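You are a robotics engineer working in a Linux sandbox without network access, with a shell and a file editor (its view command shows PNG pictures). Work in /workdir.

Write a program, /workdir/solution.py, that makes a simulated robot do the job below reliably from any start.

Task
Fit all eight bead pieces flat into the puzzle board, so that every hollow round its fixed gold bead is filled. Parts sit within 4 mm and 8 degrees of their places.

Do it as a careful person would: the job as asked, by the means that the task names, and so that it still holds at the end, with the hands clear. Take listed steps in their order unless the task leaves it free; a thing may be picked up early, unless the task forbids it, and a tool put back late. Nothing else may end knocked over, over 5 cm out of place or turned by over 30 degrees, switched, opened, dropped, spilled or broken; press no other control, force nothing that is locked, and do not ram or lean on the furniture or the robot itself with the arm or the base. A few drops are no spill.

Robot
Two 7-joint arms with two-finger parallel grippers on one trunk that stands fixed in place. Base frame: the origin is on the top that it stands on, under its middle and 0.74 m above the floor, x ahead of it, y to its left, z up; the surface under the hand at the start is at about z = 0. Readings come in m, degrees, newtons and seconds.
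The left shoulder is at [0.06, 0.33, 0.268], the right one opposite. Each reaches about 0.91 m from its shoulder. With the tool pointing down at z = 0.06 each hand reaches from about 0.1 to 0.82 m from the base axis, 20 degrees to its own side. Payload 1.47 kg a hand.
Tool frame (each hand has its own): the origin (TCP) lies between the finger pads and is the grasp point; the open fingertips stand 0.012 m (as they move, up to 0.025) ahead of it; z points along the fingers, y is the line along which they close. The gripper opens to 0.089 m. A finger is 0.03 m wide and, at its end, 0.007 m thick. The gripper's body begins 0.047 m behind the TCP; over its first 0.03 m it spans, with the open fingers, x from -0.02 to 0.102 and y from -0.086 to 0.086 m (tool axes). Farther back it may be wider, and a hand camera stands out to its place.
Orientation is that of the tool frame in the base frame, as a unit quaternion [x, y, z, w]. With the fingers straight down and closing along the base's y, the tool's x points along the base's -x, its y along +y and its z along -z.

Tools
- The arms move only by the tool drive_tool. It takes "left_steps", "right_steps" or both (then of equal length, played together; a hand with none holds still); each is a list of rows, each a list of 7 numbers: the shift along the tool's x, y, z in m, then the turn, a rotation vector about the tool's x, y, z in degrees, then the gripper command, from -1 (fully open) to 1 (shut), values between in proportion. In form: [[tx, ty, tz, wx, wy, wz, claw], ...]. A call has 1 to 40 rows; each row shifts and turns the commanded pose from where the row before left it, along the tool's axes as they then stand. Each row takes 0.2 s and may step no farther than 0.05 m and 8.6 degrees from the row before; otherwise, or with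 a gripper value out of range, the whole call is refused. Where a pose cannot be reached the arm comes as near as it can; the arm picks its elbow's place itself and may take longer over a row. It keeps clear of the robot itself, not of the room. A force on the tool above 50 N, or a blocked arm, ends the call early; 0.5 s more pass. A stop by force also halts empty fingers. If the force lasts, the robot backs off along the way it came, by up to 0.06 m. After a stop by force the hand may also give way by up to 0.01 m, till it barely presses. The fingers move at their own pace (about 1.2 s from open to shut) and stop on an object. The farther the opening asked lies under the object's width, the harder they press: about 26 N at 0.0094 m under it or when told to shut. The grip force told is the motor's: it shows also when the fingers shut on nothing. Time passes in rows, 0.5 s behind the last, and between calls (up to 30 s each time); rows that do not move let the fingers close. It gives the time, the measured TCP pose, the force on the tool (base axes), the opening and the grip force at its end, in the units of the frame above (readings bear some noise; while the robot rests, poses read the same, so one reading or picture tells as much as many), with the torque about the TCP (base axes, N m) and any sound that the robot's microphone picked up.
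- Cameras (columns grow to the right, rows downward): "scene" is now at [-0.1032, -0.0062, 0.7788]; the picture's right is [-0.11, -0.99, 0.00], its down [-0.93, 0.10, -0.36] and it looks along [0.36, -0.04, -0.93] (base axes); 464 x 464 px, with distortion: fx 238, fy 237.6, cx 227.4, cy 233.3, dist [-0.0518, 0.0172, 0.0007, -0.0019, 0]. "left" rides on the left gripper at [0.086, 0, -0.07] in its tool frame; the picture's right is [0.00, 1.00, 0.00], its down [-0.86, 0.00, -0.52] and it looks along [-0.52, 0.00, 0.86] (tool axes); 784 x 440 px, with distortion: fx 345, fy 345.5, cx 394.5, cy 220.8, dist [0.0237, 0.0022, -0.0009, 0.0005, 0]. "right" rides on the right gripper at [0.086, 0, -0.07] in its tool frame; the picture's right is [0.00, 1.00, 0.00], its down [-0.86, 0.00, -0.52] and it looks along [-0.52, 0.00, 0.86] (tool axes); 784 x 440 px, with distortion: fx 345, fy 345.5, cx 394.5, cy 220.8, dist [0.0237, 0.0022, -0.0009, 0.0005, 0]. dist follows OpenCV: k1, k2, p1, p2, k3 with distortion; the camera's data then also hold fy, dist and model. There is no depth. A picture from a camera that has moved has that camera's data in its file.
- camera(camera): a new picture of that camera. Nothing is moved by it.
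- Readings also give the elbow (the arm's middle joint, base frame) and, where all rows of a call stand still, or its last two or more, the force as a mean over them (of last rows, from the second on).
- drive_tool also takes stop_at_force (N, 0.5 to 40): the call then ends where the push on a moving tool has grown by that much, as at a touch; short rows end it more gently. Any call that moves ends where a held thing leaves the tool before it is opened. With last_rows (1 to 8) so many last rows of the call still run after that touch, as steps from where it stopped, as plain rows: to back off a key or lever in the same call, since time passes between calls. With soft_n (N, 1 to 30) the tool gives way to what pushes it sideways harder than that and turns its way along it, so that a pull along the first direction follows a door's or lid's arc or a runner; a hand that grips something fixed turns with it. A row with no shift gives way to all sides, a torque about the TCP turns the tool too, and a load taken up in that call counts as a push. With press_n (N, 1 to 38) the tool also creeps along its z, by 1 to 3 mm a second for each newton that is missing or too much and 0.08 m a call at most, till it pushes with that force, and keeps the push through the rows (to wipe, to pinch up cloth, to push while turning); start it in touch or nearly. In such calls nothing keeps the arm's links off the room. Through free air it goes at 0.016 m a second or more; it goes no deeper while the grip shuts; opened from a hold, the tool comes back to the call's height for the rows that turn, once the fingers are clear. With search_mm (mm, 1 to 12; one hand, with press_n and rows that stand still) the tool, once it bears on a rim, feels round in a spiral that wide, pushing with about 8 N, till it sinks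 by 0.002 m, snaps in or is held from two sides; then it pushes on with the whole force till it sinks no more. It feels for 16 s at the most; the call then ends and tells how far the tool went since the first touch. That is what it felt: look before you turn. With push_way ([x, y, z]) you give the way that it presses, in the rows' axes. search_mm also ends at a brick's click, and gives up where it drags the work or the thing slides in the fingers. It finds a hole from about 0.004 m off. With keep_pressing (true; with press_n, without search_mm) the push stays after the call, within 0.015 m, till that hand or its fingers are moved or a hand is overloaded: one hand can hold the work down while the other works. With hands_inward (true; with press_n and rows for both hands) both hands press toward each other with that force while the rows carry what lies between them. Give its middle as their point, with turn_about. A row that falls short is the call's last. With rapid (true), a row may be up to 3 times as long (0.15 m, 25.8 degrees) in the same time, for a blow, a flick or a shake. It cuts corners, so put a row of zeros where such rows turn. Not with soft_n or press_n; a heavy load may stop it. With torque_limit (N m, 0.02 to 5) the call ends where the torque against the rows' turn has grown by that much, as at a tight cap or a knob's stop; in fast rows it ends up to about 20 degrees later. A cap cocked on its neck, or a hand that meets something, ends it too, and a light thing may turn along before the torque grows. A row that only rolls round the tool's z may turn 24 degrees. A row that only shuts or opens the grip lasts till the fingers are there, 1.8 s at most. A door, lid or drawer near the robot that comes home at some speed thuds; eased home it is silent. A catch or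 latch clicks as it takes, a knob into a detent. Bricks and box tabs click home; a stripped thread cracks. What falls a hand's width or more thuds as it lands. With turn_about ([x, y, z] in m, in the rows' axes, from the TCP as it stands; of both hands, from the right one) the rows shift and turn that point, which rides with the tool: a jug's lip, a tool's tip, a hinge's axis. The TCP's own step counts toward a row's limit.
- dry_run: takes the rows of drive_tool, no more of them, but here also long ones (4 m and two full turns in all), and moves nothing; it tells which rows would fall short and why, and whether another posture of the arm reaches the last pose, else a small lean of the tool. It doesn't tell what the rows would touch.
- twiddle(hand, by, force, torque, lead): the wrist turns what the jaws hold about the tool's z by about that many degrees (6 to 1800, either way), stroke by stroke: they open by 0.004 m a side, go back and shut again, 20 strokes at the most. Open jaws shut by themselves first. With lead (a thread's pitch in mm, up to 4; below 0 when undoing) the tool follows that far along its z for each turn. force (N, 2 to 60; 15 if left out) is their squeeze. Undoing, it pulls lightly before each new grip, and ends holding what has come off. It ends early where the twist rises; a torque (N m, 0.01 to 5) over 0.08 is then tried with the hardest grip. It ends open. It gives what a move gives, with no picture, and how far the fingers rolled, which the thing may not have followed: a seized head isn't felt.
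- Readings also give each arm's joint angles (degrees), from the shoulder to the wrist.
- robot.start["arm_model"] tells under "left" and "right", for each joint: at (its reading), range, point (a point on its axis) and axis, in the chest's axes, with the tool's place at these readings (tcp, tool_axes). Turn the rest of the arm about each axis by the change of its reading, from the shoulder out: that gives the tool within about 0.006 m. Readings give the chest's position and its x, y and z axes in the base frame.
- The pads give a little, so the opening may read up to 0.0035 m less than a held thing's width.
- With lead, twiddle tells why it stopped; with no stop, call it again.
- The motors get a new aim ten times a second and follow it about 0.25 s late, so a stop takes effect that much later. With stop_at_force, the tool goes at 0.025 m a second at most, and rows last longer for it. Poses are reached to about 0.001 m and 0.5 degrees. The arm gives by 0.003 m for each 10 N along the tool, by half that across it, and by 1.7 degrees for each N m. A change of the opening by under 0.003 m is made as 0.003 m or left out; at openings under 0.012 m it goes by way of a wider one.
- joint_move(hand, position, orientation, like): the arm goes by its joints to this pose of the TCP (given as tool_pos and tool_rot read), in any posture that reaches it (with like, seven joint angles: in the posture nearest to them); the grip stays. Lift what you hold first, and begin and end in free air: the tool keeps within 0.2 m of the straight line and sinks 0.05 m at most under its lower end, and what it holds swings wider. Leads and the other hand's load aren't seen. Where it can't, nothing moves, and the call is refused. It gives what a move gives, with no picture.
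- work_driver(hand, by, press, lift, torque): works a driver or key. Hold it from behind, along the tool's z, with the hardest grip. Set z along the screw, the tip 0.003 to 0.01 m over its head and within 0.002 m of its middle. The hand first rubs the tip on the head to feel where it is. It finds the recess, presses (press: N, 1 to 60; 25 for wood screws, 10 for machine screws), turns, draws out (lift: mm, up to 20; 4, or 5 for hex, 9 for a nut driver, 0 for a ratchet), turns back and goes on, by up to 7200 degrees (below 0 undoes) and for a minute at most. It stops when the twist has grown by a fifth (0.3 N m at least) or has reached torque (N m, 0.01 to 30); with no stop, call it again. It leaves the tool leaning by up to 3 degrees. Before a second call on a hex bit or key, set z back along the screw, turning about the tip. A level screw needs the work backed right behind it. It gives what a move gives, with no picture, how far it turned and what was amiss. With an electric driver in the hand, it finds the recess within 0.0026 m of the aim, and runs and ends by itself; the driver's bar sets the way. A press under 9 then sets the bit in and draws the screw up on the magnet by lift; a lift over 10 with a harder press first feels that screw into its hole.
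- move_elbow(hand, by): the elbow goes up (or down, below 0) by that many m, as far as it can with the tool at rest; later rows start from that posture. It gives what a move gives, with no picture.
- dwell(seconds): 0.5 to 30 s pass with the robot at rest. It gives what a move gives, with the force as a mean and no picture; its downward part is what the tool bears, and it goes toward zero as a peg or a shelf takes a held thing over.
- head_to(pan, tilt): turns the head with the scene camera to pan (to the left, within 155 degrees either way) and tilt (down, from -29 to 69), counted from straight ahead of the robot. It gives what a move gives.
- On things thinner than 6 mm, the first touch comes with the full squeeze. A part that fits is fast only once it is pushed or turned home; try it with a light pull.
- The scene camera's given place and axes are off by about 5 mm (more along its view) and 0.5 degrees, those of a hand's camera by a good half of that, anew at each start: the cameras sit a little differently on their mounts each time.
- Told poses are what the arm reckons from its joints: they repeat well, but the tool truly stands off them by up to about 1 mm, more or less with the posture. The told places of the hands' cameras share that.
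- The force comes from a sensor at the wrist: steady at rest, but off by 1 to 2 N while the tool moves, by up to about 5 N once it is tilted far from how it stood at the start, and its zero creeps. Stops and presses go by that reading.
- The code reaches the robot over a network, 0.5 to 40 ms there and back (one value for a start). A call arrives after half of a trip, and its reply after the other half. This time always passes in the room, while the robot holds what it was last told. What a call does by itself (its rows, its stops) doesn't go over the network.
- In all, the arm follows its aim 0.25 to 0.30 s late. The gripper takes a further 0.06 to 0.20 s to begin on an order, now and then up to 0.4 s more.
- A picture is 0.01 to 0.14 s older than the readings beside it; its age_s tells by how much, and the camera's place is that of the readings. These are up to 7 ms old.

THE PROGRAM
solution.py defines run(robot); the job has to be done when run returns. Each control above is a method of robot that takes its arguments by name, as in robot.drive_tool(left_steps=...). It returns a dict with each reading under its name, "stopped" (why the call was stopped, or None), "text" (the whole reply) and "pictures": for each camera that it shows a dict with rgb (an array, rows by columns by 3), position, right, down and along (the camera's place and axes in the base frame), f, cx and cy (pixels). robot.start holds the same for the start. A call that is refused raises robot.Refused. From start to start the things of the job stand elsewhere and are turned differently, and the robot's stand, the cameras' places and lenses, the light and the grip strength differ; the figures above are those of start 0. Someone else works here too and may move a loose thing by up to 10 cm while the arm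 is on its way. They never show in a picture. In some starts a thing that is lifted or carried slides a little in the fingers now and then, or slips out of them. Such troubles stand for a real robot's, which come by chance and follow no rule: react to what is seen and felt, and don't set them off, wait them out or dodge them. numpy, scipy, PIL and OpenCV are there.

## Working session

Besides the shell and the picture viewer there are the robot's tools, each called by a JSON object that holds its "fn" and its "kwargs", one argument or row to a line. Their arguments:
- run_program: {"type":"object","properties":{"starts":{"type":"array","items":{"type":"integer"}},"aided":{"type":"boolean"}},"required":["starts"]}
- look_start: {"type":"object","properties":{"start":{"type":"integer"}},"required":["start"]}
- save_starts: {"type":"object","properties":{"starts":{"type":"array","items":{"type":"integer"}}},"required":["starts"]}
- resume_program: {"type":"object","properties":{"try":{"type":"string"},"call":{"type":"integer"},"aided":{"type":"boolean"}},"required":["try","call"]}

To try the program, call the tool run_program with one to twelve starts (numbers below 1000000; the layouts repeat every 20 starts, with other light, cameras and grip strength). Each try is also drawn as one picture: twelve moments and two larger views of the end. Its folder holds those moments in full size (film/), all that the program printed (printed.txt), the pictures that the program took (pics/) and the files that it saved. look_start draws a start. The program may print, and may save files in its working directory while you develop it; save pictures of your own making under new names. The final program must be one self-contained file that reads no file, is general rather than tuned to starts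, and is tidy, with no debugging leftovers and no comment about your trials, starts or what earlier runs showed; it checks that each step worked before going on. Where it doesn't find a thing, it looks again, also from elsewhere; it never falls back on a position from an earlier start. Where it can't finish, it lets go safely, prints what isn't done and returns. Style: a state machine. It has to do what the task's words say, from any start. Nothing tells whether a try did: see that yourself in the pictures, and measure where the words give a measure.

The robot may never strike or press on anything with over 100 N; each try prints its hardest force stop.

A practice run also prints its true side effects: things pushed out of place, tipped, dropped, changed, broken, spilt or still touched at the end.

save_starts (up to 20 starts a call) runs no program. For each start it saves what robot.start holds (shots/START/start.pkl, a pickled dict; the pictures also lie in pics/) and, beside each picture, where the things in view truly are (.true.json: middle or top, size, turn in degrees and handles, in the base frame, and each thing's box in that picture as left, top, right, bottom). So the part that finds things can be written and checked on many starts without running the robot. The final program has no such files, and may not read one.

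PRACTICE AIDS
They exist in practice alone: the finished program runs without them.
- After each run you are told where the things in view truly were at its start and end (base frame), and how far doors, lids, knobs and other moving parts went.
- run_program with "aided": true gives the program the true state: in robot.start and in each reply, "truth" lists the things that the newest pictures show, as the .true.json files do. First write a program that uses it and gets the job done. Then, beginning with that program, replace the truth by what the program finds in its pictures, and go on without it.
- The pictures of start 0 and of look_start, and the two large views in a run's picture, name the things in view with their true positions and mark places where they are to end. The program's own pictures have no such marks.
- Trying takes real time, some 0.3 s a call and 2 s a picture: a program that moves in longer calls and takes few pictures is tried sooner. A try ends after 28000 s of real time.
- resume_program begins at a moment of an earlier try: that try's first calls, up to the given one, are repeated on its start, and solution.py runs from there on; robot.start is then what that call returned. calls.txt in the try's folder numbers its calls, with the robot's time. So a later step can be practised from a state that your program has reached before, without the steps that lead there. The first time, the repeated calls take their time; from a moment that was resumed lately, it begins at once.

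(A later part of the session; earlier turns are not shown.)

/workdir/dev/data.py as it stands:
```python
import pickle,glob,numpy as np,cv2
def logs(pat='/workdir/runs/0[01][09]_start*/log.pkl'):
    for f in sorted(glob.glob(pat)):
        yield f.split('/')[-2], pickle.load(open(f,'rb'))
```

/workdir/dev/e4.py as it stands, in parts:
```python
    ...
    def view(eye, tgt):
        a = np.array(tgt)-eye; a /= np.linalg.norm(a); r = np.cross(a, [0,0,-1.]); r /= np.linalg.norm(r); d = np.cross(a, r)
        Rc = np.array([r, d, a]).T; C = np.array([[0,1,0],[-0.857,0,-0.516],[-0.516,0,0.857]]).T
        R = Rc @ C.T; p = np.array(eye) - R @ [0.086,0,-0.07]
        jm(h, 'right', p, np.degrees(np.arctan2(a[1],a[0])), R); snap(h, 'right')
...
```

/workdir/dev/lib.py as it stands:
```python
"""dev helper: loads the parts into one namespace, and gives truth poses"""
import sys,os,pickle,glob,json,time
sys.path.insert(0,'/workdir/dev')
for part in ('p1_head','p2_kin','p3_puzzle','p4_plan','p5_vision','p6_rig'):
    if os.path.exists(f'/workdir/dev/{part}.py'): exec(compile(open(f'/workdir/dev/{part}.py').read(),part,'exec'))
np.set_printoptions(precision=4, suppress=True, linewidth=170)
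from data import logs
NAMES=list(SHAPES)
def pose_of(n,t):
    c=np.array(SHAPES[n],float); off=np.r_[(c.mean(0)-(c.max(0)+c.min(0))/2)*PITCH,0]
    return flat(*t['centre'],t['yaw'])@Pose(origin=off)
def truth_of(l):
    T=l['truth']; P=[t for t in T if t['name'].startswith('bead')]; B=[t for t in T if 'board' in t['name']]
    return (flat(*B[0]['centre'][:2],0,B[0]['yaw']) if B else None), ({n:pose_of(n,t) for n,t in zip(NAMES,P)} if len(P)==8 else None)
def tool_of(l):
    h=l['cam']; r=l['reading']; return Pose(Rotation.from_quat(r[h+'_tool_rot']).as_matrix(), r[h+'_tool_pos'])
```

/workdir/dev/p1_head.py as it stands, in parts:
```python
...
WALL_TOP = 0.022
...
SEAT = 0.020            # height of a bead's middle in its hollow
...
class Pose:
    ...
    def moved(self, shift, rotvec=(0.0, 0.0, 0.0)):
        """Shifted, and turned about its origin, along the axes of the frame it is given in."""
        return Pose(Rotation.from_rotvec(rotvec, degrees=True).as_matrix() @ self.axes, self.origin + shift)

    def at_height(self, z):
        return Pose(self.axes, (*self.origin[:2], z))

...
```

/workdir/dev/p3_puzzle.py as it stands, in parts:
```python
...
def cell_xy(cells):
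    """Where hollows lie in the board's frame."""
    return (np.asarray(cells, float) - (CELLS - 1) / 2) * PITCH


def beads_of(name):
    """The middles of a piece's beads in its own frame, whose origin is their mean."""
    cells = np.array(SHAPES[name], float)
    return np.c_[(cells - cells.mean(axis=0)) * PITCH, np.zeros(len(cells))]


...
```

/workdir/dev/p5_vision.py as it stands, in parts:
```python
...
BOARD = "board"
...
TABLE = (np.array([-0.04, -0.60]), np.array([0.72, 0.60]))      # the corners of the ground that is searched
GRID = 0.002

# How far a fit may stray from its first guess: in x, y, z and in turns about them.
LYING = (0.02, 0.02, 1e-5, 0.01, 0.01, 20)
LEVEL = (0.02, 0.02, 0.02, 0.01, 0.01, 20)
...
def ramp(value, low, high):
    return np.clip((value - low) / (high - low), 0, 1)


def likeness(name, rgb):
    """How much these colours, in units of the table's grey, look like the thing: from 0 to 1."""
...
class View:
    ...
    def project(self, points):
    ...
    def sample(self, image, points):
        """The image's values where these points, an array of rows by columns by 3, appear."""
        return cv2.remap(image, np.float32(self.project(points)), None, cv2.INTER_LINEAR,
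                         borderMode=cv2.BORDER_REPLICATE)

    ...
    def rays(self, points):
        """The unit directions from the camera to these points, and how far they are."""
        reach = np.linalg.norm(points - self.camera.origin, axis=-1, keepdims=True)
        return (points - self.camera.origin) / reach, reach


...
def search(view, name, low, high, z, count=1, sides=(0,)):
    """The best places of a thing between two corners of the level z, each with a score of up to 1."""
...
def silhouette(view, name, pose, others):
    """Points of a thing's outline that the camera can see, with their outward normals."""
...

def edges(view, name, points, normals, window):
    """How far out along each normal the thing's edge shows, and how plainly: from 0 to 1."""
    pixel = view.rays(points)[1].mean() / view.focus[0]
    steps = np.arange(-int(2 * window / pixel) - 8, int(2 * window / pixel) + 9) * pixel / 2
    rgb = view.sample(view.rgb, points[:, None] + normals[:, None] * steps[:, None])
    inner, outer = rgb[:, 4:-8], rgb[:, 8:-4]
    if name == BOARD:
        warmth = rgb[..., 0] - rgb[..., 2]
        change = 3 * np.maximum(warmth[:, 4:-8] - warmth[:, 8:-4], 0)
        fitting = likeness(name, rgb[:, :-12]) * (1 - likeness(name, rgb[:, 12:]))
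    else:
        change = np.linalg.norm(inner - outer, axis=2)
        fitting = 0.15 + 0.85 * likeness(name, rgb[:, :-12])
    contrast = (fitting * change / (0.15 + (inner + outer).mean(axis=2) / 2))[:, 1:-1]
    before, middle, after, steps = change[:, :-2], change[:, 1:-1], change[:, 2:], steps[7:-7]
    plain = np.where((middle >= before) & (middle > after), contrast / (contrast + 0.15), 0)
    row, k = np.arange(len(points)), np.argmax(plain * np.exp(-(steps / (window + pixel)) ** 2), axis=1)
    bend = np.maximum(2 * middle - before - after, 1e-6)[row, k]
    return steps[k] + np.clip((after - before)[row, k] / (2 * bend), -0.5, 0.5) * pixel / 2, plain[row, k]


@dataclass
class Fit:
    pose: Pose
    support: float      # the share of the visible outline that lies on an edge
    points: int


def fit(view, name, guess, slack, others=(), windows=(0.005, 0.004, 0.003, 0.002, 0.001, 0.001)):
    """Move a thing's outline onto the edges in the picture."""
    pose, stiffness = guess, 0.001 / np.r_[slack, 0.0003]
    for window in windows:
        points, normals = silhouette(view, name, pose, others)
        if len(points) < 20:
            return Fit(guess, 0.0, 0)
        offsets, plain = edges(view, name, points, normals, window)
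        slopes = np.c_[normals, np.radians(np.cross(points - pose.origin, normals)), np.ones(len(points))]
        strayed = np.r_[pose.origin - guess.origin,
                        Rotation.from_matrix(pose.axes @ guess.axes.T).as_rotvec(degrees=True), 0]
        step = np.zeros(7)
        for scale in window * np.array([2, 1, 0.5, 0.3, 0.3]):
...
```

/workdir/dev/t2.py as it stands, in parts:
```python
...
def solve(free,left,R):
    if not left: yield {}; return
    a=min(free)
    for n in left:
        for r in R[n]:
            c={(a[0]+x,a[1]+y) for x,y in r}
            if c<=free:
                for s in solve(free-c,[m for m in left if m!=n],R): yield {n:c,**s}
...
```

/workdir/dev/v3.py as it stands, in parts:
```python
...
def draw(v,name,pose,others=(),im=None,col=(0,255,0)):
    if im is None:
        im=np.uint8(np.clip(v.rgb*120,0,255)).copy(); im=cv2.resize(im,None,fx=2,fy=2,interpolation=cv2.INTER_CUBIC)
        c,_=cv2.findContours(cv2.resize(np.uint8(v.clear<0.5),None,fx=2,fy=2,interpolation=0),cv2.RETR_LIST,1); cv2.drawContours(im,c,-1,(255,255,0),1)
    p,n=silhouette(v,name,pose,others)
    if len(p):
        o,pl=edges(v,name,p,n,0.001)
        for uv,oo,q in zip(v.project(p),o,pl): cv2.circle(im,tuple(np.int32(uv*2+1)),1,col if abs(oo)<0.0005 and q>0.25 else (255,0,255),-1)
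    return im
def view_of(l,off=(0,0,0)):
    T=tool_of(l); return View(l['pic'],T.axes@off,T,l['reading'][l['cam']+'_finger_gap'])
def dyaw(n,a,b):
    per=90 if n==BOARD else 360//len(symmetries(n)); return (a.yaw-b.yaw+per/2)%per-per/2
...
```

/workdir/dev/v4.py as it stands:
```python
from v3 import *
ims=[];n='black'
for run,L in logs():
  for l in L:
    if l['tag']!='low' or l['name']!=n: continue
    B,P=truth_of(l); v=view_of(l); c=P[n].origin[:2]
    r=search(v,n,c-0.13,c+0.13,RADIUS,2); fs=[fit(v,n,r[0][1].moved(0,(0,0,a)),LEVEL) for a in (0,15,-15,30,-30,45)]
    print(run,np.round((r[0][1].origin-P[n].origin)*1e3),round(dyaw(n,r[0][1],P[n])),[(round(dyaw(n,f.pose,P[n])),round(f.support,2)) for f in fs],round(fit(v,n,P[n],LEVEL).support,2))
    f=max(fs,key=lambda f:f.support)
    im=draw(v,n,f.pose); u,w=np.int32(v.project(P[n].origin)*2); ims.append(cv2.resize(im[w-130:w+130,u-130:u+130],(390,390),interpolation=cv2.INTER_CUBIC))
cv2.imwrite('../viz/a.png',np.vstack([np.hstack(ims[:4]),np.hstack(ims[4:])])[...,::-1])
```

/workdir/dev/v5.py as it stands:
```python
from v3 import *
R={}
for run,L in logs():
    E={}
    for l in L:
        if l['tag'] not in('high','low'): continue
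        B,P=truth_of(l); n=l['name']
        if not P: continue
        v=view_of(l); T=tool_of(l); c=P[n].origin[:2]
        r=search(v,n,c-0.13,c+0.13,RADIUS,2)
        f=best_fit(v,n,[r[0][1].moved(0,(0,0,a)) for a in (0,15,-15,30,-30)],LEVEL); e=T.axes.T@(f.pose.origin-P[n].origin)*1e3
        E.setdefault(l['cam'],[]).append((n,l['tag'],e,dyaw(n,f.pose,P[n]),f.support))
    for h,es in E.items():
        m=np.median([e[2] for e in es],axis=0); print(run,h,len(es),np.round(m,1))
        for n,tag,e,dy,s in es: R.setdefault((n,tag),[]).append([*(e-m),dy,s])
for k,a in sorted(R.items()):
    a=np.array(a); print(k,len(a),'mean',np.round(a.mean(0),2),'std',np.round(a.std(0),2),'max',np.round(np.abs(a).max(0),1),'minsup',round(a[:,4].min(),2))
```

View /workdir/viz/a.png

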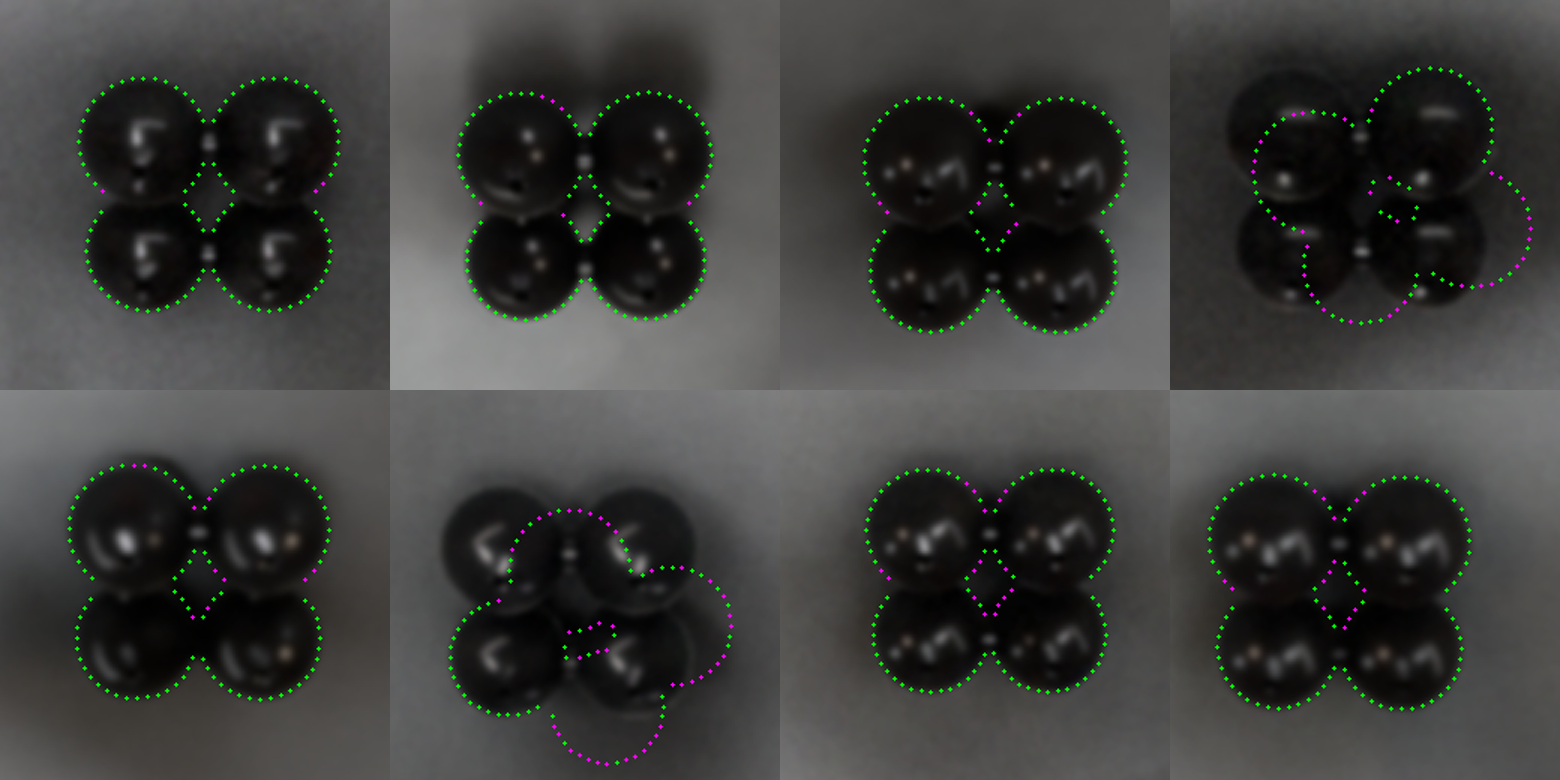

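```bash
cd /workdir/dev; python - <<'EOF'
s=open('p5_vision.py').read()
a=s.index('def edges(')
s=s[:a]+'''def edges(view, name, points, normals, window):
    """Places along each normal at which the thing's edge may show, and the contrast there; 0 where there is none."""
    pixel = view.rays(points)[1].mean() / view.focus[0]
    steps = np.arange(-int(2 * window / pixel) - 8, int(2 * window / pixel) + 9) * pixel / 2
    tangents = np.cross(normals, view.rays(points)[0])
    rgb = np.mean([view.sample(view.rgb, (points + aside * tangents)[:, None] + normals[:, None] * steps[:, None])
                   for aside in (-0.0007, 0, 0.0007)], axis=0)
    inner, outer = rgb[:, 4:-8], rgb[:, 8:-4]
    if name == BOARD:
        change = 3 * np.maximum((inner - outer) @ (1, 0, -1), 0)
        fitting = likeness(name, rgb[:, :-12]) * (1 - likeness(name, rgb[:, 12:]))
    else:
        change = np.linalg.norm(inner - outer, axis=2)
        fitting = 0.15 + 0.85 * likeness(name, rgb[:, :-12])
    contrast = (fitting * change / (0.15 + (inner + outer).mean(axis=2) / 2))[:, 1:-1]
    before, middle, after = change[:, :-2], change[:, 1:-1], change[:, 2:]
    peaks = (after - before) / np.maximum(4 * middle - 2 * before - 2 * after, 1e-6)
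    return steps[7:-7] + np.clip(peaks, -0.5, 0.5) * pixel / 2, contrast * ((middle >= before) & (middle > after))


@dataclass
class Fit:
    pose: Pose
    support: float      # the share of the visible outline that lies on a plain edge


def support(view, name, pose, others=()):
    points, normals = silhouette(view, name, pose, others)
    if len(points) < 25:
        return 0.0
    places, contrast = edges(view, name, points, normals, 0.003)
    on_outline = (contrast * ramp(np.abs(places), 0.0009, 0.0005)).max(axis=1)
    return np.mean(ramp(on_outline / (contrast.max(axis=1) + 0.03), 0.4, 0.7))


def fit(view, name, guess, slack, others=()):
    """Move a thing's outline onto the edges in the picture."""
    pose, stiffness = guess, 0.001 / np.r_[slack, 0.0003]
    for window in (0.005, 0.004, 0.003, 0.002, 0.001, 0.001):
        points, normals = silhouette(view, name, pose, others)
        if len(points) < 25:
            return Fit(guess, 0.0)
        places, contrast = edges(view, name, points, normals, window)
        plain = contrast / (contrast + 0.15)
        chosen = np.arange(len(points)), np.argmax(plain * np.exp(-(places / (1.3 * window)) ** 2), axis=1)
        slopes = np.c_[normals, np.radians(np.cross(points - pose.origin, normals)), np.ones(len(points))]
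        strayed = np.r_[pose.origin - guess.origin,
                        Rotation.from_matrix(pose.axes @ guess.axes.T).as_rotvec(degrees=True), 0]
        step = np.zeros(7)
        for scale in window * np.array([2, 1, 0.5, 0.3, 0.3]):
            weighted = slopes.T * plain[chosen] / (1 + ((places[chosen] - slopes @ step) / scale) ** 2) ** 2
            step = np.linalg.solve(weighted @ slopes + np.diag(stiffness ** 2),
                                   weighted @ places[chosen] - stiffness ** 2 * strayed)
        pose = pose.moved(step[:3], step[3:6])
    return Fit(pose, support(view, name, pose, others))


def best_fit(view, name, guess, slack, spread, others=(), tries=100):
    """The best of fits that begin at a guess and, unless that one is sure, scattered round it."""
    best = fit(view, name, guess, slack, others)
    for change in np.random.default_rng(0).uniform(-1, 1, (tries, 6)) * spread:
        if best.support > SURE:
            break
        best = max(best, fit(view, name, guess.moved(change[:3], change[3:]), slack, others),
                   key=lambda found: found.support)
    return best


'''
s=s.replace("GRID = 0.002\n","GRID = 0.002\nSURE = 0.75\n")
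open('p5_vision.py','w').write(s)
s=open('v3.py').read()
s=s.replace("o,pl=edges(v,name,p,n,0.001)","pl,c=edges(v,name,p,n,0.003); o=(c*ramp(np.abs(pl),0.0009,0.0005)).max(1)/(c.max(1)+0.03)").replace("for uv,oo,q in zip(v.project(p),o,pl)","for uv,oo in zip(v.project(p),o)").replace("abs(oo)<0.0005 and q>0.25","oo>0.55")
open('v3.py','w').write(s)
s=open('v5.py').read()
s=s.replace("[r[0][1].moved(0,(0,0,a)) for a in (0,15,-15,30,-30)],LEVEL)","r[0][1],LEVEL,(.006,.006,.004,0,0,45))")
open('v5.py','w').write(s)
EOF
time python v5.py | tail -16; sed -i 's/round(f.support,2))/round(float(f.support),2))/' v4.py; python v4.py
```

```text
('black', 'high') 8 mean [-0.45 -0.1   1.51 -0.07  0.93] std [0.81 0.24 0.96 0.34 0.04] max [1.9 0.6 3.4 0.5 1. ] minsup 0.86
('black', 'low') 8 mean [-0.69  0.    0.91 -0.01  0.92] std [0.52 0.36 0.65 0.52 0.04] max [1.2 0.6 2.2 0.8 1. ] minsup 0.88
('blue', 'high') 8 mean [ 0.03  0.08 -0.35  0.26  0.94] std [0.4  0.46 0.94 0.21 0.02] max [0.8 1.1 2.  0.6 1. ] minsup 0.91
('blue', 'low') 8 mean [ 0.16  0.1  -1.    0.21  0.97] std [0.43 0.43 0.79 0.24 0.02] max [1.  0.8 2.3 0.6 1. ] minsup 0.93
('green', 'high') 8 mean [ 0.22 -0.01  0.36  0.13  0.91] std [0.63 0.32 0.34 0.37 0.05] max [1.4 0.7 1.  0.7 1. ] minsup 0.82
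('green', 'low') 8 mean [0.18 0.08 0.03 0.12 0.95] std [0.48 0.28 0.31 0.4  0.03] max [1.1 0.5 0.5 0.8 1. ] minsup 0.9
('orange', 'high') 8 mean [-0.38 -0.04  0.43  0.06  0.97] std [0.47 0.5  0.66 0.25 0.02] max [1.3 1.  1.5 0.4 1. ] minsup 0.93
('orange', 'low') 8 mean [-0.23 -0.01 -0.07  0.05  0.98] std [0.44 0.54 0.44 0.22 0.02] max [0.9 1.1 0.9 0.4 1. ] minsup 0.94
('pink', 'high') 7 mean [ 0.26 -0.01 -0.68  0.13  0.98] std [0.33 0.43 0.73 0.58 0.01] max [0.6 0.9 1.9 0.9 1. ] minsup 0.96
('pink', 'low') 7 mean [ 0.38  0.17 -1.2   0.16  1.  ] std [0.37 0.6  0.76 0.57 0.  ] max [0.9 1.4 2.6 0.9 1. ] minsup 0.99
('purple', 'high') 8 mean [-0.24 -0.05  0.82  0.33  0.94] std [0.48 0.37 0.75 0.42 0.04] max [0.9 0.7 2.3 0.9 1. ] minsup 0.88
('purple', 'low') 8 mean [-0.57  0.23  0.54  0.29  0.95] std [0.47 0.42 0.57 0.32 0.03] max [1.  0.8 1.4 0.6 1. ] minsup 0.91
('red', 'high') 8 mean [0.06 0.13 0.08 0.02 0.88] std [0.51 0.47 0.74 0.29 0.04] max [1.  0.7 1.3 0.5 0.9] minsup 0.82
('red', 'low') 8 mean [-0.21  0.04 -0.22 -0.01  0.92] std [0.82 0.57 0.87 0.36 0.03] max [1.8 1.1 1.7 0.7 0.9] minsup 0.86
('white', 'high') 8 mean [ 0.51 -0.21 -0.67  0.24  0.94] std [0.66 0.81 0.58 0.3  0.05] max [1.6 2.2 1.9 0.7 1. ] minsup 0.86
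('white', 'low') 8 mean [ 0.43  0.   -0.85  0.25  0.97] std [0.48 0.79 0.5  0.28 0.03] max [1.2 1.7 1.5 0.7 1. ] minsup 0.9
009_start8 [ 0. -2.  0.] 26 [(10, 0.47), (-44, 0.34), (0, 0.99), (-40, 0.36), (0, 0.99), (0, 0.99)] 0.99
010_start101 [0. 2. 0.] 14 [(0, 0.97), (19, 0.45), (0, 0.97), (45, 0.25), (0, 0.97), (-21, 0.41)] 0.97
010_start104 [0. 0. 0.] -4 [(0, 0.96), (0, 0.95), (-18, 0.51), (21, 0.48), (-18, 0.5), (39, 0.39)] 0.95
010_start106 [ 0. -4.  0.] -36 [(-33, 0.34), (-14, 0.51), (37, 0.38), (1, 0.91), (20, 0.51), (12, 0.53)] 0.91
010_start109 [-2. -4.  0.] -11 [(-1, 0.88), (-1, 0.89), (-12, 0.46), (9, 0.53), (-31, 0.41), (14, 0.38)] 0.89
010_start116 [-6.  6.  0.] -9 [(-17, 0.51), (16, 0.46), (-25, 0.44), (16, 0.45), (-36, 0.42), (32, 0.3)] 0.88
010_start118 [-2. -4.  0.] -1 [(0, 0.91), (1, 0.9), (-11, 0.49), (13, 0.41), (-22, 0.42), (41, 0.33)] 0.9
010_start119 [ 6. -2.  0.] 42 [(43, 0.34), (-21, 0.44), (7, 0.44), (-1, 0.89), (-1, 0.89), (-1, 0.89)] 0.89
real	0m5.977s
user	0m5.829s
sys	0m0.335s
```

```bash
cd /workdir/dev; cat > v6.py <<'EOF'
from v3 import *
def calib(L):
    E={}
    for l in L:
        if l['tag'] not in('high','low'): continue
        B,P=truth_of(l); n=l['name']
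        if not P: continue
        v=view_of(l); T=tool_of(l)
        f=best_fit(v,n,P[n],LEVEL,(.008,.008,.008,0,0,3)); E.setdefault(l['cam'],[]).append(T.axes.T@(f.pose.origin-P[n].origin))
    return {h:-np.median(e,axis=0) for h,e in E.items()}
if __name__=='__main__':
  for run,L in logs():
    if len(L)<10: continue
    C=calib(L); print(run,{h:np.round(c*1e3,1) for h,c in C.items()}); placed=[]; R={}
    for l in L:
        if l['tag'] not in('over','near','done','lifted'): continue
        B,P=truth_of(l); n=l['name']
        if not P or B is None: continue
        v=view_of(l,C[l['cam']]); T=tool_of(l); c=B.origin[:2]
        others=np.vstack([B@np.r_[cell_xy((2,4)),SEAT]]+[P[m]@beads_of(m) for m in placed])
        if l['tag']!='lifted':
            r=search(v,BOARD,c-0.12,c+0.12,WALL_TOP,2)
            f=best_fit(v,BOARD,r[0][1].at_height(0),LEVEL,(.008,.008,.004,0,0,6),P[n]@beads_of(n)); e=T.axes.T@(f.pose.origin-B.origin)*1e3
            R.setdefault('board '+l['tag'],[]).append([*e,dyaw(BOARD,f.pose,B),0,f.support,r[0][0]])
        f=fit(v,n,P[n],HELD if l['tag']!='done' else FREE,others if l['tag']=='done' else ()); e=T.axes.T@(f.pose.origin-P[n].origin)*1e3
        R.setdefault('piece '+l['tag'],[]).append([*e,dyaw(n,f.pose,P[n]),f.pose.tilt,f.support,0])
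        if f.support<0.7 or f.pose.tilt>3: print('    ',n,l['tag'],np.round(R['piece '+l['tag']][-1],2))
        if l['tag']=='done': placed.append(n)
    for k,a in sorted(R.items()):
        a=np.array(a); print(' ',k.ljust(13),len(a),'mean',np.round(a.mean(0),1),'max',np.round(np.abs(a).max(0)[:5],1),'minsup',np.round(a[:,5:].min(0),2))
EOF
time python v6.py
```

```text
009_start8 {'right': array([ 0.9, -2.2, -2.5]), 'left': array([ 2.9, -0.1, -1.4])}
  board done    8 mean [ 0.1 -0.1  0.2  0.1  0.   1.   0.6] max [1.  1.5 0.9 0.4 0. ] minsup [0.94 0.45]
  board near    8 mean [-2.8 -0.2  0.1  0.1  0.   0.9  0.4] max [20.5  1.4  1.   0.4  0. ] minsup [0.71 0.24]
  board over    8 mean [ 1.9 -0.3  0.2  0.1  0.   1.   0.4] max [15.5  1.4  1.   0.5  0. ] minsup [0.77 0.36]
  piece done    8 mean [-0.3 -0.  -0.1  0.1  1.5  0.9  0. ] max [2.4 1.3 3.2 1.2 2.4] minsup [0.79 0.  ]
  piece lifted  8 mean [-0.3  0.3 -0.5  0.1  0.8  1.   0. ] max [1.5 2.4 1.3 1.1 1.3] minsup [0.89 0.  ]
  piece near    8 mean [-0.6 -0.  -0.6  0.1  0.5  0.9  0. ] max [1.1 1.6 1.1 0.5 0.9] minsup [0.85 0.  ]
  piece over    8 mean [-0.4  0.  -0.4  0.2  0.8  0.9  0. ] max [1.4 1.5 0.9 0.6 1.6] minsup [0.88 0.  ]
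010_start101 {'right': array([ 5.4,  0.2, -3.4]), 'left': array([-1.1,  0.9, -0.1])}
     orange lifted [0. 0. 0. 0. 0. 0. 0.]
     orange over [0. 0. 0. 0. 0. 0. 0.]
     orange near [0. 0. 0. 0. 0. 0. 0.]
  board done    8 mean [ 0.9 -0.1  0.7  0.6  0.   1.   0.6] max [2.4 1.5 1.4 0.8 0. ] minsup [0.89 0.44]
  board near    8 mean [-3.9 -0.2  0.5  0.5  0.   0.9  0.4] max [17.6  1.3  0.9  0.8  0. ] minsup [0.7  0.29]
  board over    8 mean [-1.4 -0.4  0.7  0.4  0.   1.   0.4] max [17.1  1.9  1.4  0.8  0. ] minsup [0.87 0.3 ]
  piece done    8 mean [ 0.6 -0.3  0.2  0.3  1.3  0.9  0. ] max [1.9 1.2 1.7 1.3 2.5] minsup [0.8 0. ]
  piece lifted  8 mean [ 0.3  0.1 -0.3  0.4  0.7  0.9  0. ] max [0.7 0.9 0.8 1.3 1.1] minsup [0. 0.]
  piece near    8 mean [ 0.4 -0.  -0.1  0.2  1.   0.8  0. ] max [1.7 1.1 0.7 0.8 2.4] minsup [0. 0.]
  piece over    8 mean [ 0.6 -0.  -0.1  0.3  0.7  0.8  0. ] max [1.6 1.4 0.6 1.5 1.6] minsup [0. 0.]
010_start104 {'right': array([ 2.8, -2. ,  1.1]), 'left': array([ 0.5, -1.2, -1.8])}
     black done [-1.18 -0.23  1.25 -0.09  4.06  0.83  0.  ]
     purple done [-0.96 -0.67 -0.01  0.69  3.14  0.78  0.  ]
     orange over [0. 0. 0. 0. 0. 0. 0.]
     orange near [0. 0. 0. 0. 0. 0. 0.]
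  board done    8 mean [ 0.1  0.   0.4 -0.3  0.   1.   0.6] max [1.6 1.1 1.  0.3 0. ] minsup [0.85 0.43]
  board near    8 mean [-2.4 -0.1 -0.  -0.3  0.   1.   0.4] max [18.2  1.1  0.7  0.3  0. ] minsup [0.7  0.28]
  board over    8 mean [-2.8 -0.1  0.2 -0.3  0.   0.9  0.4] max [23.1  1.   0.9  0.4  0. ] minsup [0.81 0.3 ]
  piece done    8 mean [-0.  -0.  -0.4  0.2  1.5  0.9  0. ] max [1.4 0.7 1.3 0.7 4.1] minsup [0.78 0.  ]
  piece lifted  8 mean [-0.  -0.2 -0.6  0.   1.1  1.   0. ] max [0.8 1.1 1.2 1.2 1.8] minsup [0.9 0. ]
  piece near    8 mean [-0.2 -0.2 -0.5  0.3  0.7  0.8  0. ] max [1.4 0.9 0.8 2.3 1.7] minsup [0. 0.]
  piece over    8 mean [-0.2 -0.1 -0.4  0.2  0.8  0.8  0. ] max [1.3 0.8 1.  0.9 1.6] minsup [0. 0.]
010_start106 {'left': array([-3. ,  0.8,  2.2]), 'right': array([-0.7,  3.6,  0.2])}
     purple over [-1.52 -1.05 -0.73  1.16  3.26  0.91  0.  ]
     orange lifted [0. 0. 0. 0. 0. 0. 0.]
     orange over [0. 0. 0. 0. 0. 0. 0.]
     orange near [0. 0. 0. 0. 0. 0. 0.]
  board done    8 mean [-0.2  0.5 -0.2  0.8  0.   0.9  0.5] max [2.2 1.  1.4 1.3 0. ] minsup [0.85 0.42]
  board near    8 mean [-1.6  0.6 -0.5  0.8  0.   0.9  0.4] max [26.1  1.   1.3  0.9  0. ] minsup [0.64 0.25]
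  board over    8 mean [-6.9  0.6 -0.5  0.8  0.   0.9  0.4] max [26.9  1.3  1.5  1.   0. ] minsup [0.86 0.29]
  piece done    8 mean [-0.1  0.6 -1.1  0.5  1.2  0.8  0. ] max [2.7 1.6 3.3 1.1 2.4] minsup [0.78 0.  ]
  piece lifted  8 mean [-0.2  0.3 -0.7  0.7  1.3  0.9  0. ] max [0.5 1.2 1.4 1.4 2.2] minsup [0. 0.]
  piece near    8 mean [-1.   0.2 -0.6  0.6  0.9  0.7  0. ] max [3.1 1.3 1.  2.  1.7] minsup [0. 0.]
  piece over    8 mean [-0.9  0.2 -0.6  0.6  1.5  0.8  0. ] max [1.9 1.6 0.9 1.7 3.3] minsup [0. 0.]
010_start109 {'left': array([-0.1, -0. , -0.5]), 'right': array([-0.5,  0.6,  2. ])}
     black done [ 0.14 -0.1   0.06 -0.34  5.33  0.65  0.  ]
     purple done [-0.58 -0.19 -0.16  3.8  17.22  0.73  0.  ]
  board done    8 mean [ 0.1 -0.  -0.2 -0.4  0.   0.9  0.6] max [1.2 0.5 0.5 0.5 0. ] minsup [0.81 0.43]
  board near    8 mean [-2.4  0.1 -0.3 -0.4  0.   0.9  0.4] max [19.   0.7  0.7  0.6  0. ] minsup [0.71 0.31]
  board over    8 mean [ 2.5  0.1 -0.2 -0.4  0.   0.9  0.4] max [20.9  0.4  0.7  0.6  0. ] minsup [0.85 0.35]
  piece done    8 mean [ 0.2  0.3 -0.7  0.4  3.6  0.8  0. ] max [ 1.4  0.9  2.   3.8 17.2] minsup [0.65 0.  ]
  piece lifted  8 mean [ 0.2  0.5 -0.4  0.2  1.1  0.9  0. ] max [0.7 1.  0.7 0.7 1.4] minsup [0.85 0.  ]
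  piece near    8 mean [-0.1  0.3 -0.3 -0.2  1.8  0.9  0. ] max [1.  1.  0.8 1.3 2.8] minsup [0.73 0.  ]
  piece over    8 mean [-0.2  0.4 -0.4  0.1  1.6  0.9  0. ] max [0.8 0.9 1.1 1.4 2.8] minsup [0.77 0.  ]
010_start116 {'left': array([ 4.5,  2.4, -1.8]), 'right': array([-0.7, -0.6, -2.9])}
     black done [-3.46 -0.4   4.2  -0.26  4.01  0.83  0.  ]
     orange lifted [0. 0. 0. 0. 0. 0. 0.]
     orange over [0. 0. 0. 0. 0. 0. 0.]
     orange near [0. 0. 0. 0. 0. 0. 0.]
  board done    8 mean [ 0.5 -0.3  0.1 -0.2  0.   1.   0.6] max [1.5 1.8 1.1 0.4 0. ] minsup [0.93 0.43]
  board near    8 mean [ 0.5 -0.3  0.  -0.2  0.   1.   0.4] max [2.  1.9 1.  0.4 0. ] minsup [0.94 0.28]
  board over    8 mean [-0.3 -0.4 -0.  -0.2  0.   1.   0.4] max [17.6  2.   0.8  0.4  0. ] minsup [0.77 0.29]
  piece done    8 mean [-0.7  0.   0.4 -0.4  1.5  0.9  0. ] max [3.5 0.6 4.2 1.2 4. ] minsup [0.83 0.  ]
  piece lifted  8 mean [-0.3 -0.1 -0.3 -0.2  1.   0.9  0. ] max [0.8 0.8 0.8 1.1 2. ] minsup [0. 0.]
  piece near    8 mean [-0.6 -0.1 -0.2 -0.2  1.1  0.8  0. ] max [1.1 0.7 0.5 0.9 2.4] minsup [0. 0.]
  piece over    8 mean [-0.5 -0.2 -0.3  0.   1.   0.8  0. ] max [1.7 1.  0.8 1.6 2.2] minsup [0. 0.]
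010_start118 {'left': array([  5.8,  -1.8, -10.6]), 'right': array([ 5.,  2., -6.])}
     red lifted [0. 0. 0. 0. 0. 0. 0.]
     red over [0. 0. 0. 0. 0. 0. 0.]
     red near [0. 0. 0. 0. 0. 0. 0.]
     orange lifted [0. 0. 0. 0. 0. 0. 0.]
     orange over [0. 0. 0. 0. 0. 0. 0.]
     orange near [0. 0. 0. 0. 0. 0. 0.]
  board done    7 mean [ 1.  -0.2 -0.5  0.   0.   1.   0.6] max [2.1 1.2 1.3 0.3 0. ] minsup [0.89 0.44]
  board near    7 mean [-4.5 -0.1 -0.9  0.   0.   0.9  0.4] max [18.4  0.9  1.7  0.3  0. ] minsup [0.71 0.32]
  board over    7 mean [-0.1 -0.1 -0.7 -0.   0.   0.9  0.4] max [18.   0.7  2.   0.4  0. ] minsup [0.77 0.38]
  piece done    7 mean [-0.2 -0.2 -0.5 -0.1  1.2  0.9  0. ] max [1.3 0.8 1.5 1.  2.6] minsup [0.78 0.  ]
  piece lifted  7 mean [-0.6  0.3 -0.6  0.2  0.8  0.7  0. ] max [1.4 0.9 1.7 0.7 2.1] minsup [0. 0.]
  piece near    7 mean [-0.7  0.1 -0.4  0.1  1.2  0.7  0. ] max [1.7 1.1 1.2 0.9 2.7] minsup [0. 0.]
  piece over    7 mean [-0.3  0.3 -0.4  0.2  1.1  0.7  0. ] max [1.5 1.3 1.  1.5 2.8] minsup [0. 0.]
010_start119 {'left': array([ 1.9,  4.5, -0.2]), 'right': array([ 3.8,  0.8, -4.4])}
     black done [-2.69  0.52  3.72 -0.85  3.4   0.8   0.  ]
     purple done [-0.78  0.18 -0.18  0.48  4.96  0.69  0.  ]
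     orange lifted [0. 0. 0. 0. 0. 0. 0.]
     orange over [0. 0. 0. 0. 0. 0. 0.]
     orange near [0. 0. 0. 0. 0. 0. 0.]
  board done    8 mean [ 0.7  0.1 -0.5  0.1  0.   1.   0.6] max [2.  0.6 1.6 0.3 0. ] minsup [0.99 0.43]
  board near    8 mean [ 0.1  0.  -0.6  0.1  0.   0.9  0.4] max [23.6  0.9  2.2  0.4  0. ] minsup [0.68 0.29]
  board over    8 mean [-1.8  0.1 -0.5  0.1  0.   1.   0.4] max [18.9  0.9  1.5  0.4  0. ] minsup [0.92 0.29]
  piece done    8 mean [-0.7  0.   0.1 -0.   1.9  0.9  0. ] max [2.7 0.5 3.7 1.  5. ] minsup [0.69 0.  ]
  piece lifted  8 mean [-0.   0.1 -0.5  0.1  1.2  0.8  0. ] max [0.5 0.7 1.6 1.2 1.9] minsup [0. 0.]
  piece near    8 mean [-0.5  0.1 -0.4  0.3  1.   0.7  0. ] max [1.4 1.2 0.9 1.8 2.4] minsup [0. 0.]
  piece over    8 mean [-0.5  0.2 -0.4  0.1  1.   0.8  0. ] max [1.  1.2 0.9 1.4 2. ] minsup [0. 0.]
real	0m30.796s
user	0m30.578s
sys	0m0.376s
```

```bash
cd /workdir/dev; cat > v7.py <<'EOF'
from v6 import *
D=dict(logs()); ims=[]
for run,n,tag in (('010_start101','orange','over'),('010_start118','red','over'),('010_start109','purple','done'),('010_start116','black','done'),('010_start119','black','over'),('010_start119','green','near')):
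    L=D[run]; C=calib(L); l=[l for l in L if l['tag']==tag and l['name']==n][0]; B,P=truth_of(l); v=view_of(l,C[l['cam']])
    im=draw(v,n,fit(v,n,P[n],HELD).pose); draw(v,BOARD,fit(v,BOARD,B,LEVEL).pose,P[n]@beads_of(n),im,(0,255,255)); ims.append(im[:,340:1240][200:])
cv2.imwrite('../viz/a.png',np.vstack([np.hstack(ims[i:i+2]) for i in (0,2,4)])[...,::-1])
EOF
python v7.py
```

```text
(no output)
```

View /workdir/viz/a.png

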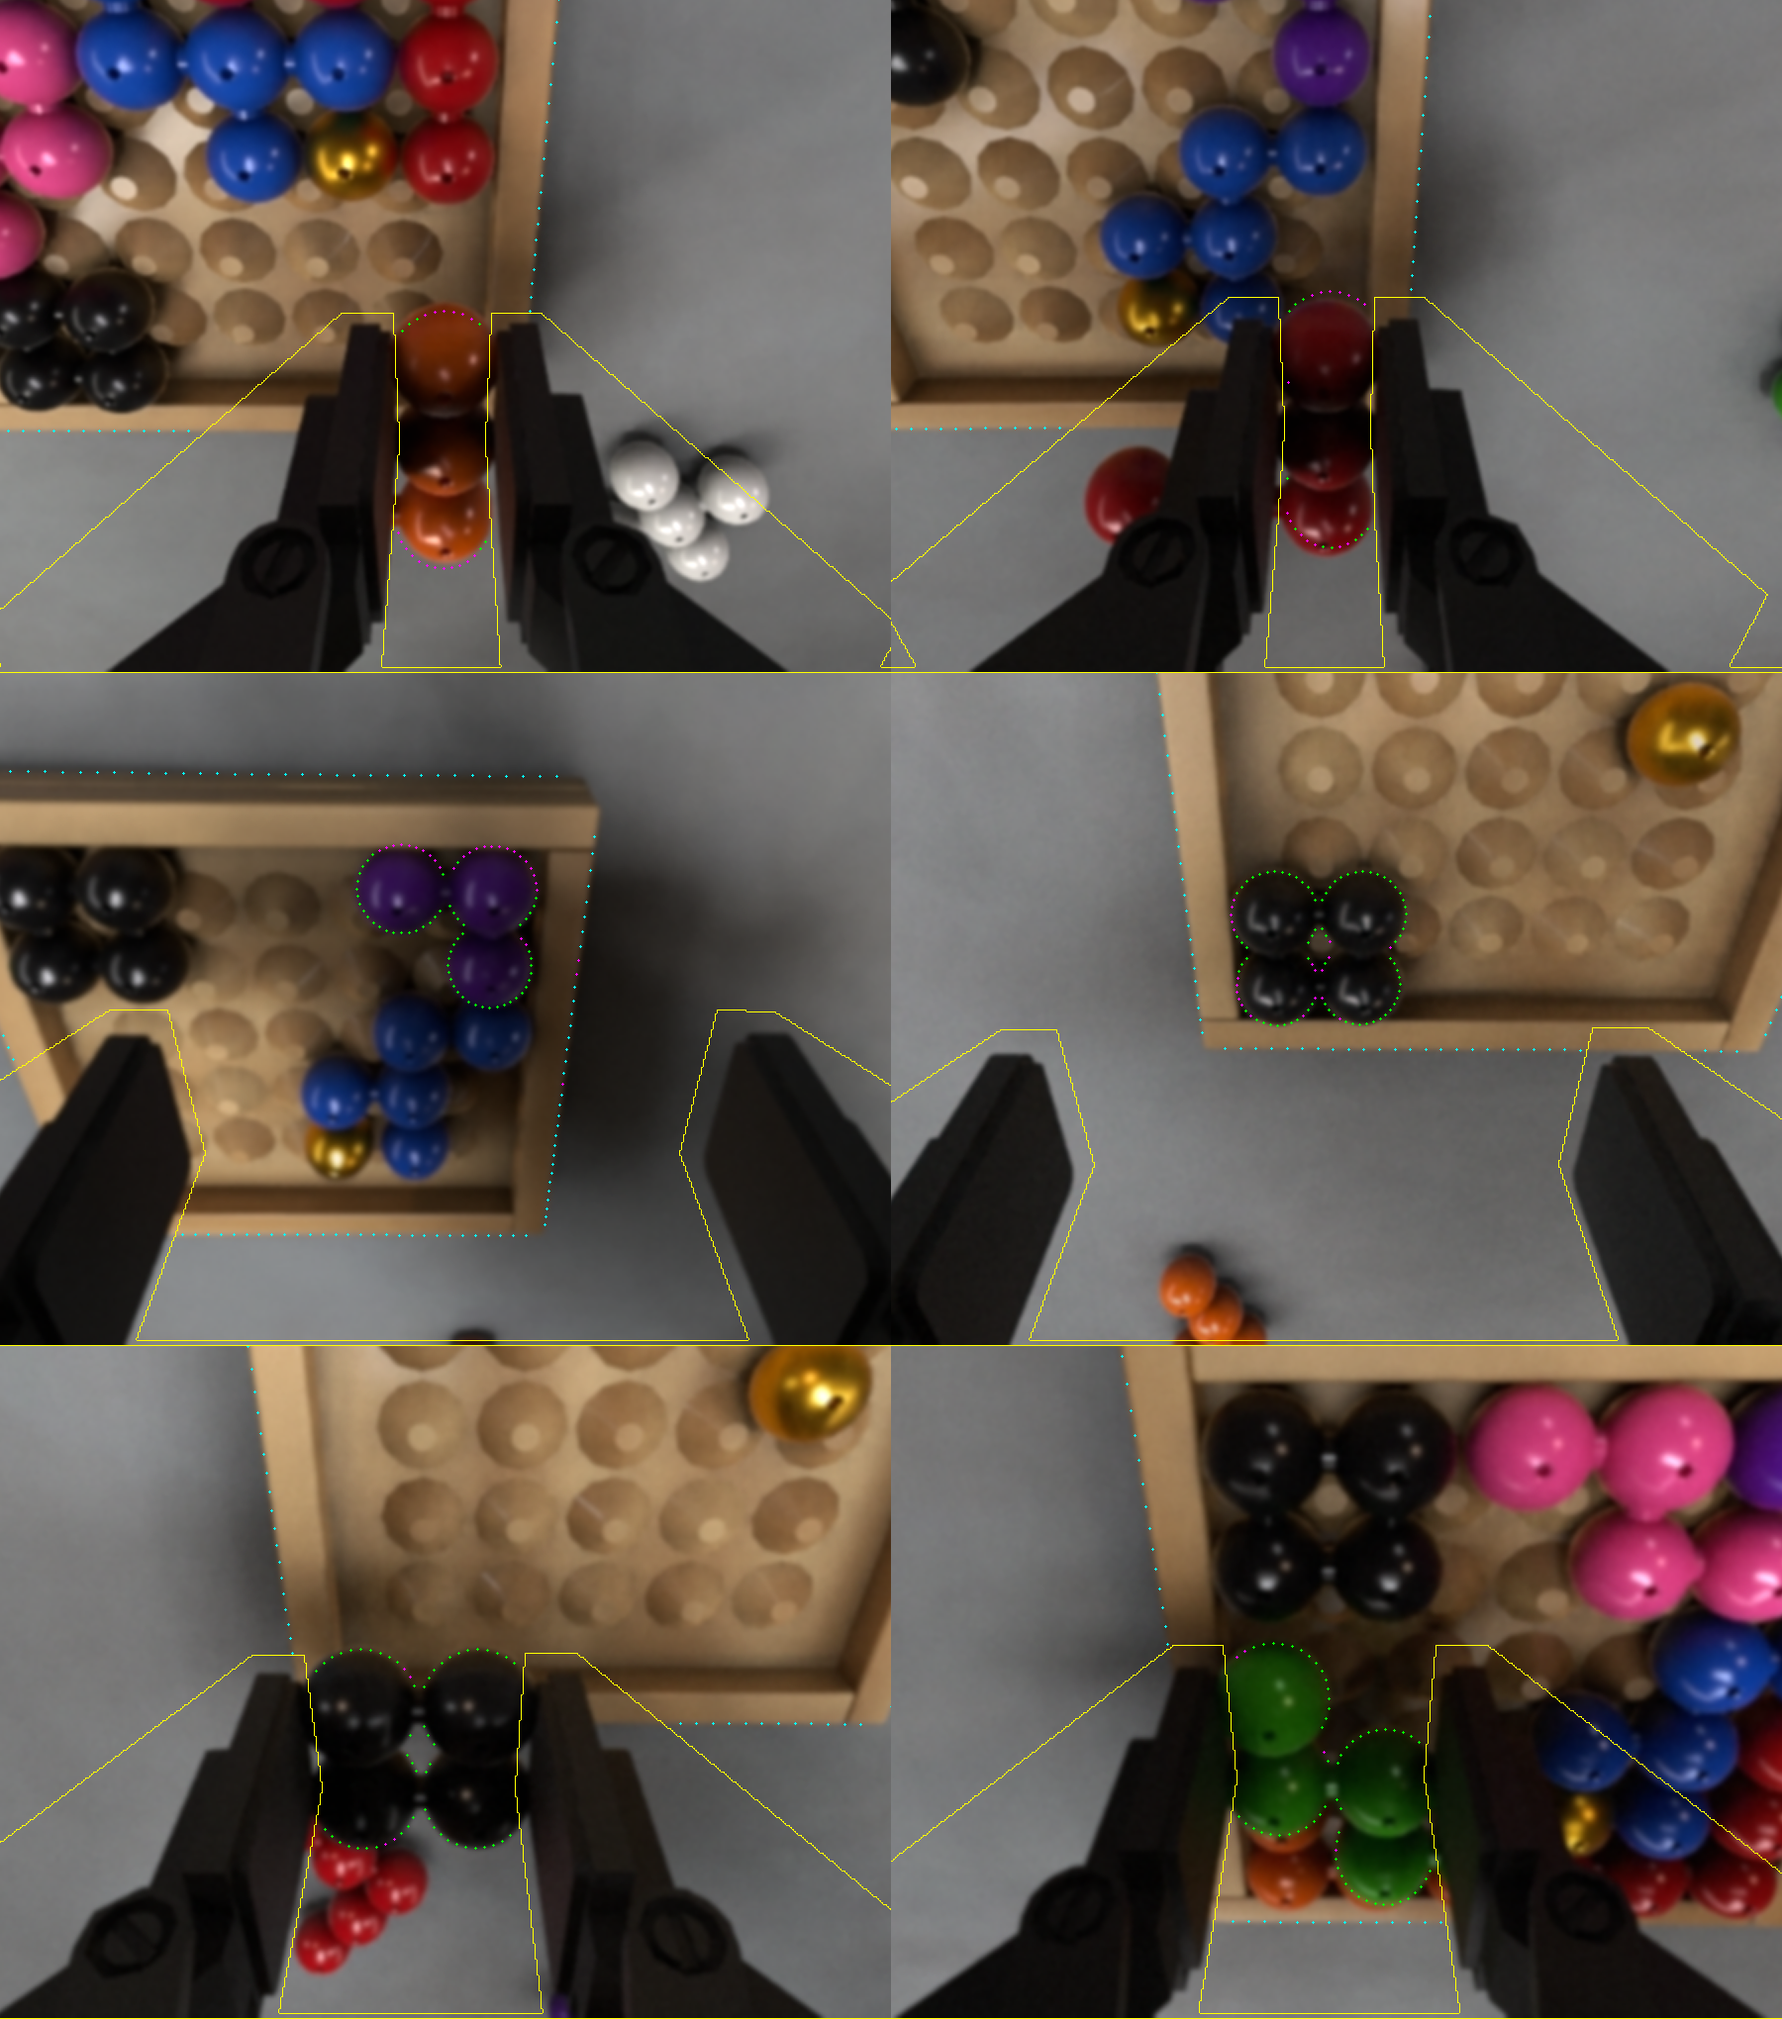

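```bash
cd /workdir/dev; cat > t6.py <<'EOF'
from lib import *
for s in range(20):
    T={}
    for f in glob.glob(f'/workdir/shots/{s}/**/*.true.json',recursive=True):
        for t in json.load(open(f))['things']: T[(t['name'],tuple(t['centre']))]=t
    P=np.array([t['centre'][:2] for t in T.values() if t['name'].startswith('bead') or 'board' in t['name']])
    print(s,len(P),[(t['name'][6:],t['centre'][:2],t['size'],round(float(np.linalg.norm(P-t['centre'][:2],axis=1).min()),3)) for t in T.values() if t['name'].startswith('stock')], 'minpair',round(min(np.linalg.norm(a-b) for a,b in itertools.combinations(P,2)),3))
EOF
python t6.py
```

```text
0 9 [('box', [0.645, 0.436], [0.12, 0.085, 0.05], 0.279), ('box', [0.645, 0.44], [0.12, 0.085, 0.05], 0.281)] minpair 0.096
1 9 [] minpair 0.119
2 9 [] minpair 0.109
3 9 [('box', [0.695, 0.586], [0.12, 0.085, 0.05], 0.297), ('box', [0.695, 0.59], [0.12, 0.085, 0.05], 0.299)] minpair 0.103
4 9 [] minpair 0.095
5 8 [] minpair 0.117
6 9 [('jar', [0.698, -0.35], [0.072, 0.072, 0.11], 0.342)] minpair 0.101
7 8 [('box', [0.695, 0.536], [0.12, 0.085, 0.05], 0.373), ('box', [0.695, 0.54], [0.12, 0.085, 0.05], 0.377)] minpair 0.138
8 9 [] minpair 0.086
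9 9 [('box', [0.695, 0.536], [0.12, 0.085, 0.05], 0.44), ('box', [0.695, 0.54], [0.12, 0.085, 0.05], 0.442)] minpair 0.086
10 8 [('box', [0.645, 0.486], [0.12, 0.085, 0.05], 0.361), ('box', [0.645, 0.49], [0.12, 0.085, 0.05], 0.364)] minpair 0.11
11 9 [('jar', [0.698, -0.35], [0.072, 0.072, 0.11], 0.42)] minpair 0.132
12 9 [('box', [0.595, 0.486], [0.12, 0.085, 0.05], 0.41), ('box', [0.595, 0.49], [0.12, 0.085, 0.05], 0.412)] minpair 0.095
13 9 [] minpair 0.109
14 9 [] minpair 0.13
15 9 [('jar', [0.698, -0.35], [0.072, 0.072, 0.11], 0.262)] minpair 0.112
16 9 [] minpair 0.118
17 9 [('box', [0.695, 0.486], [0.12, 0.085, 0.05], 0.307)] minpair 0.106
18 9 [] minpair 0.092
19 9 [] minpair 0.092
```

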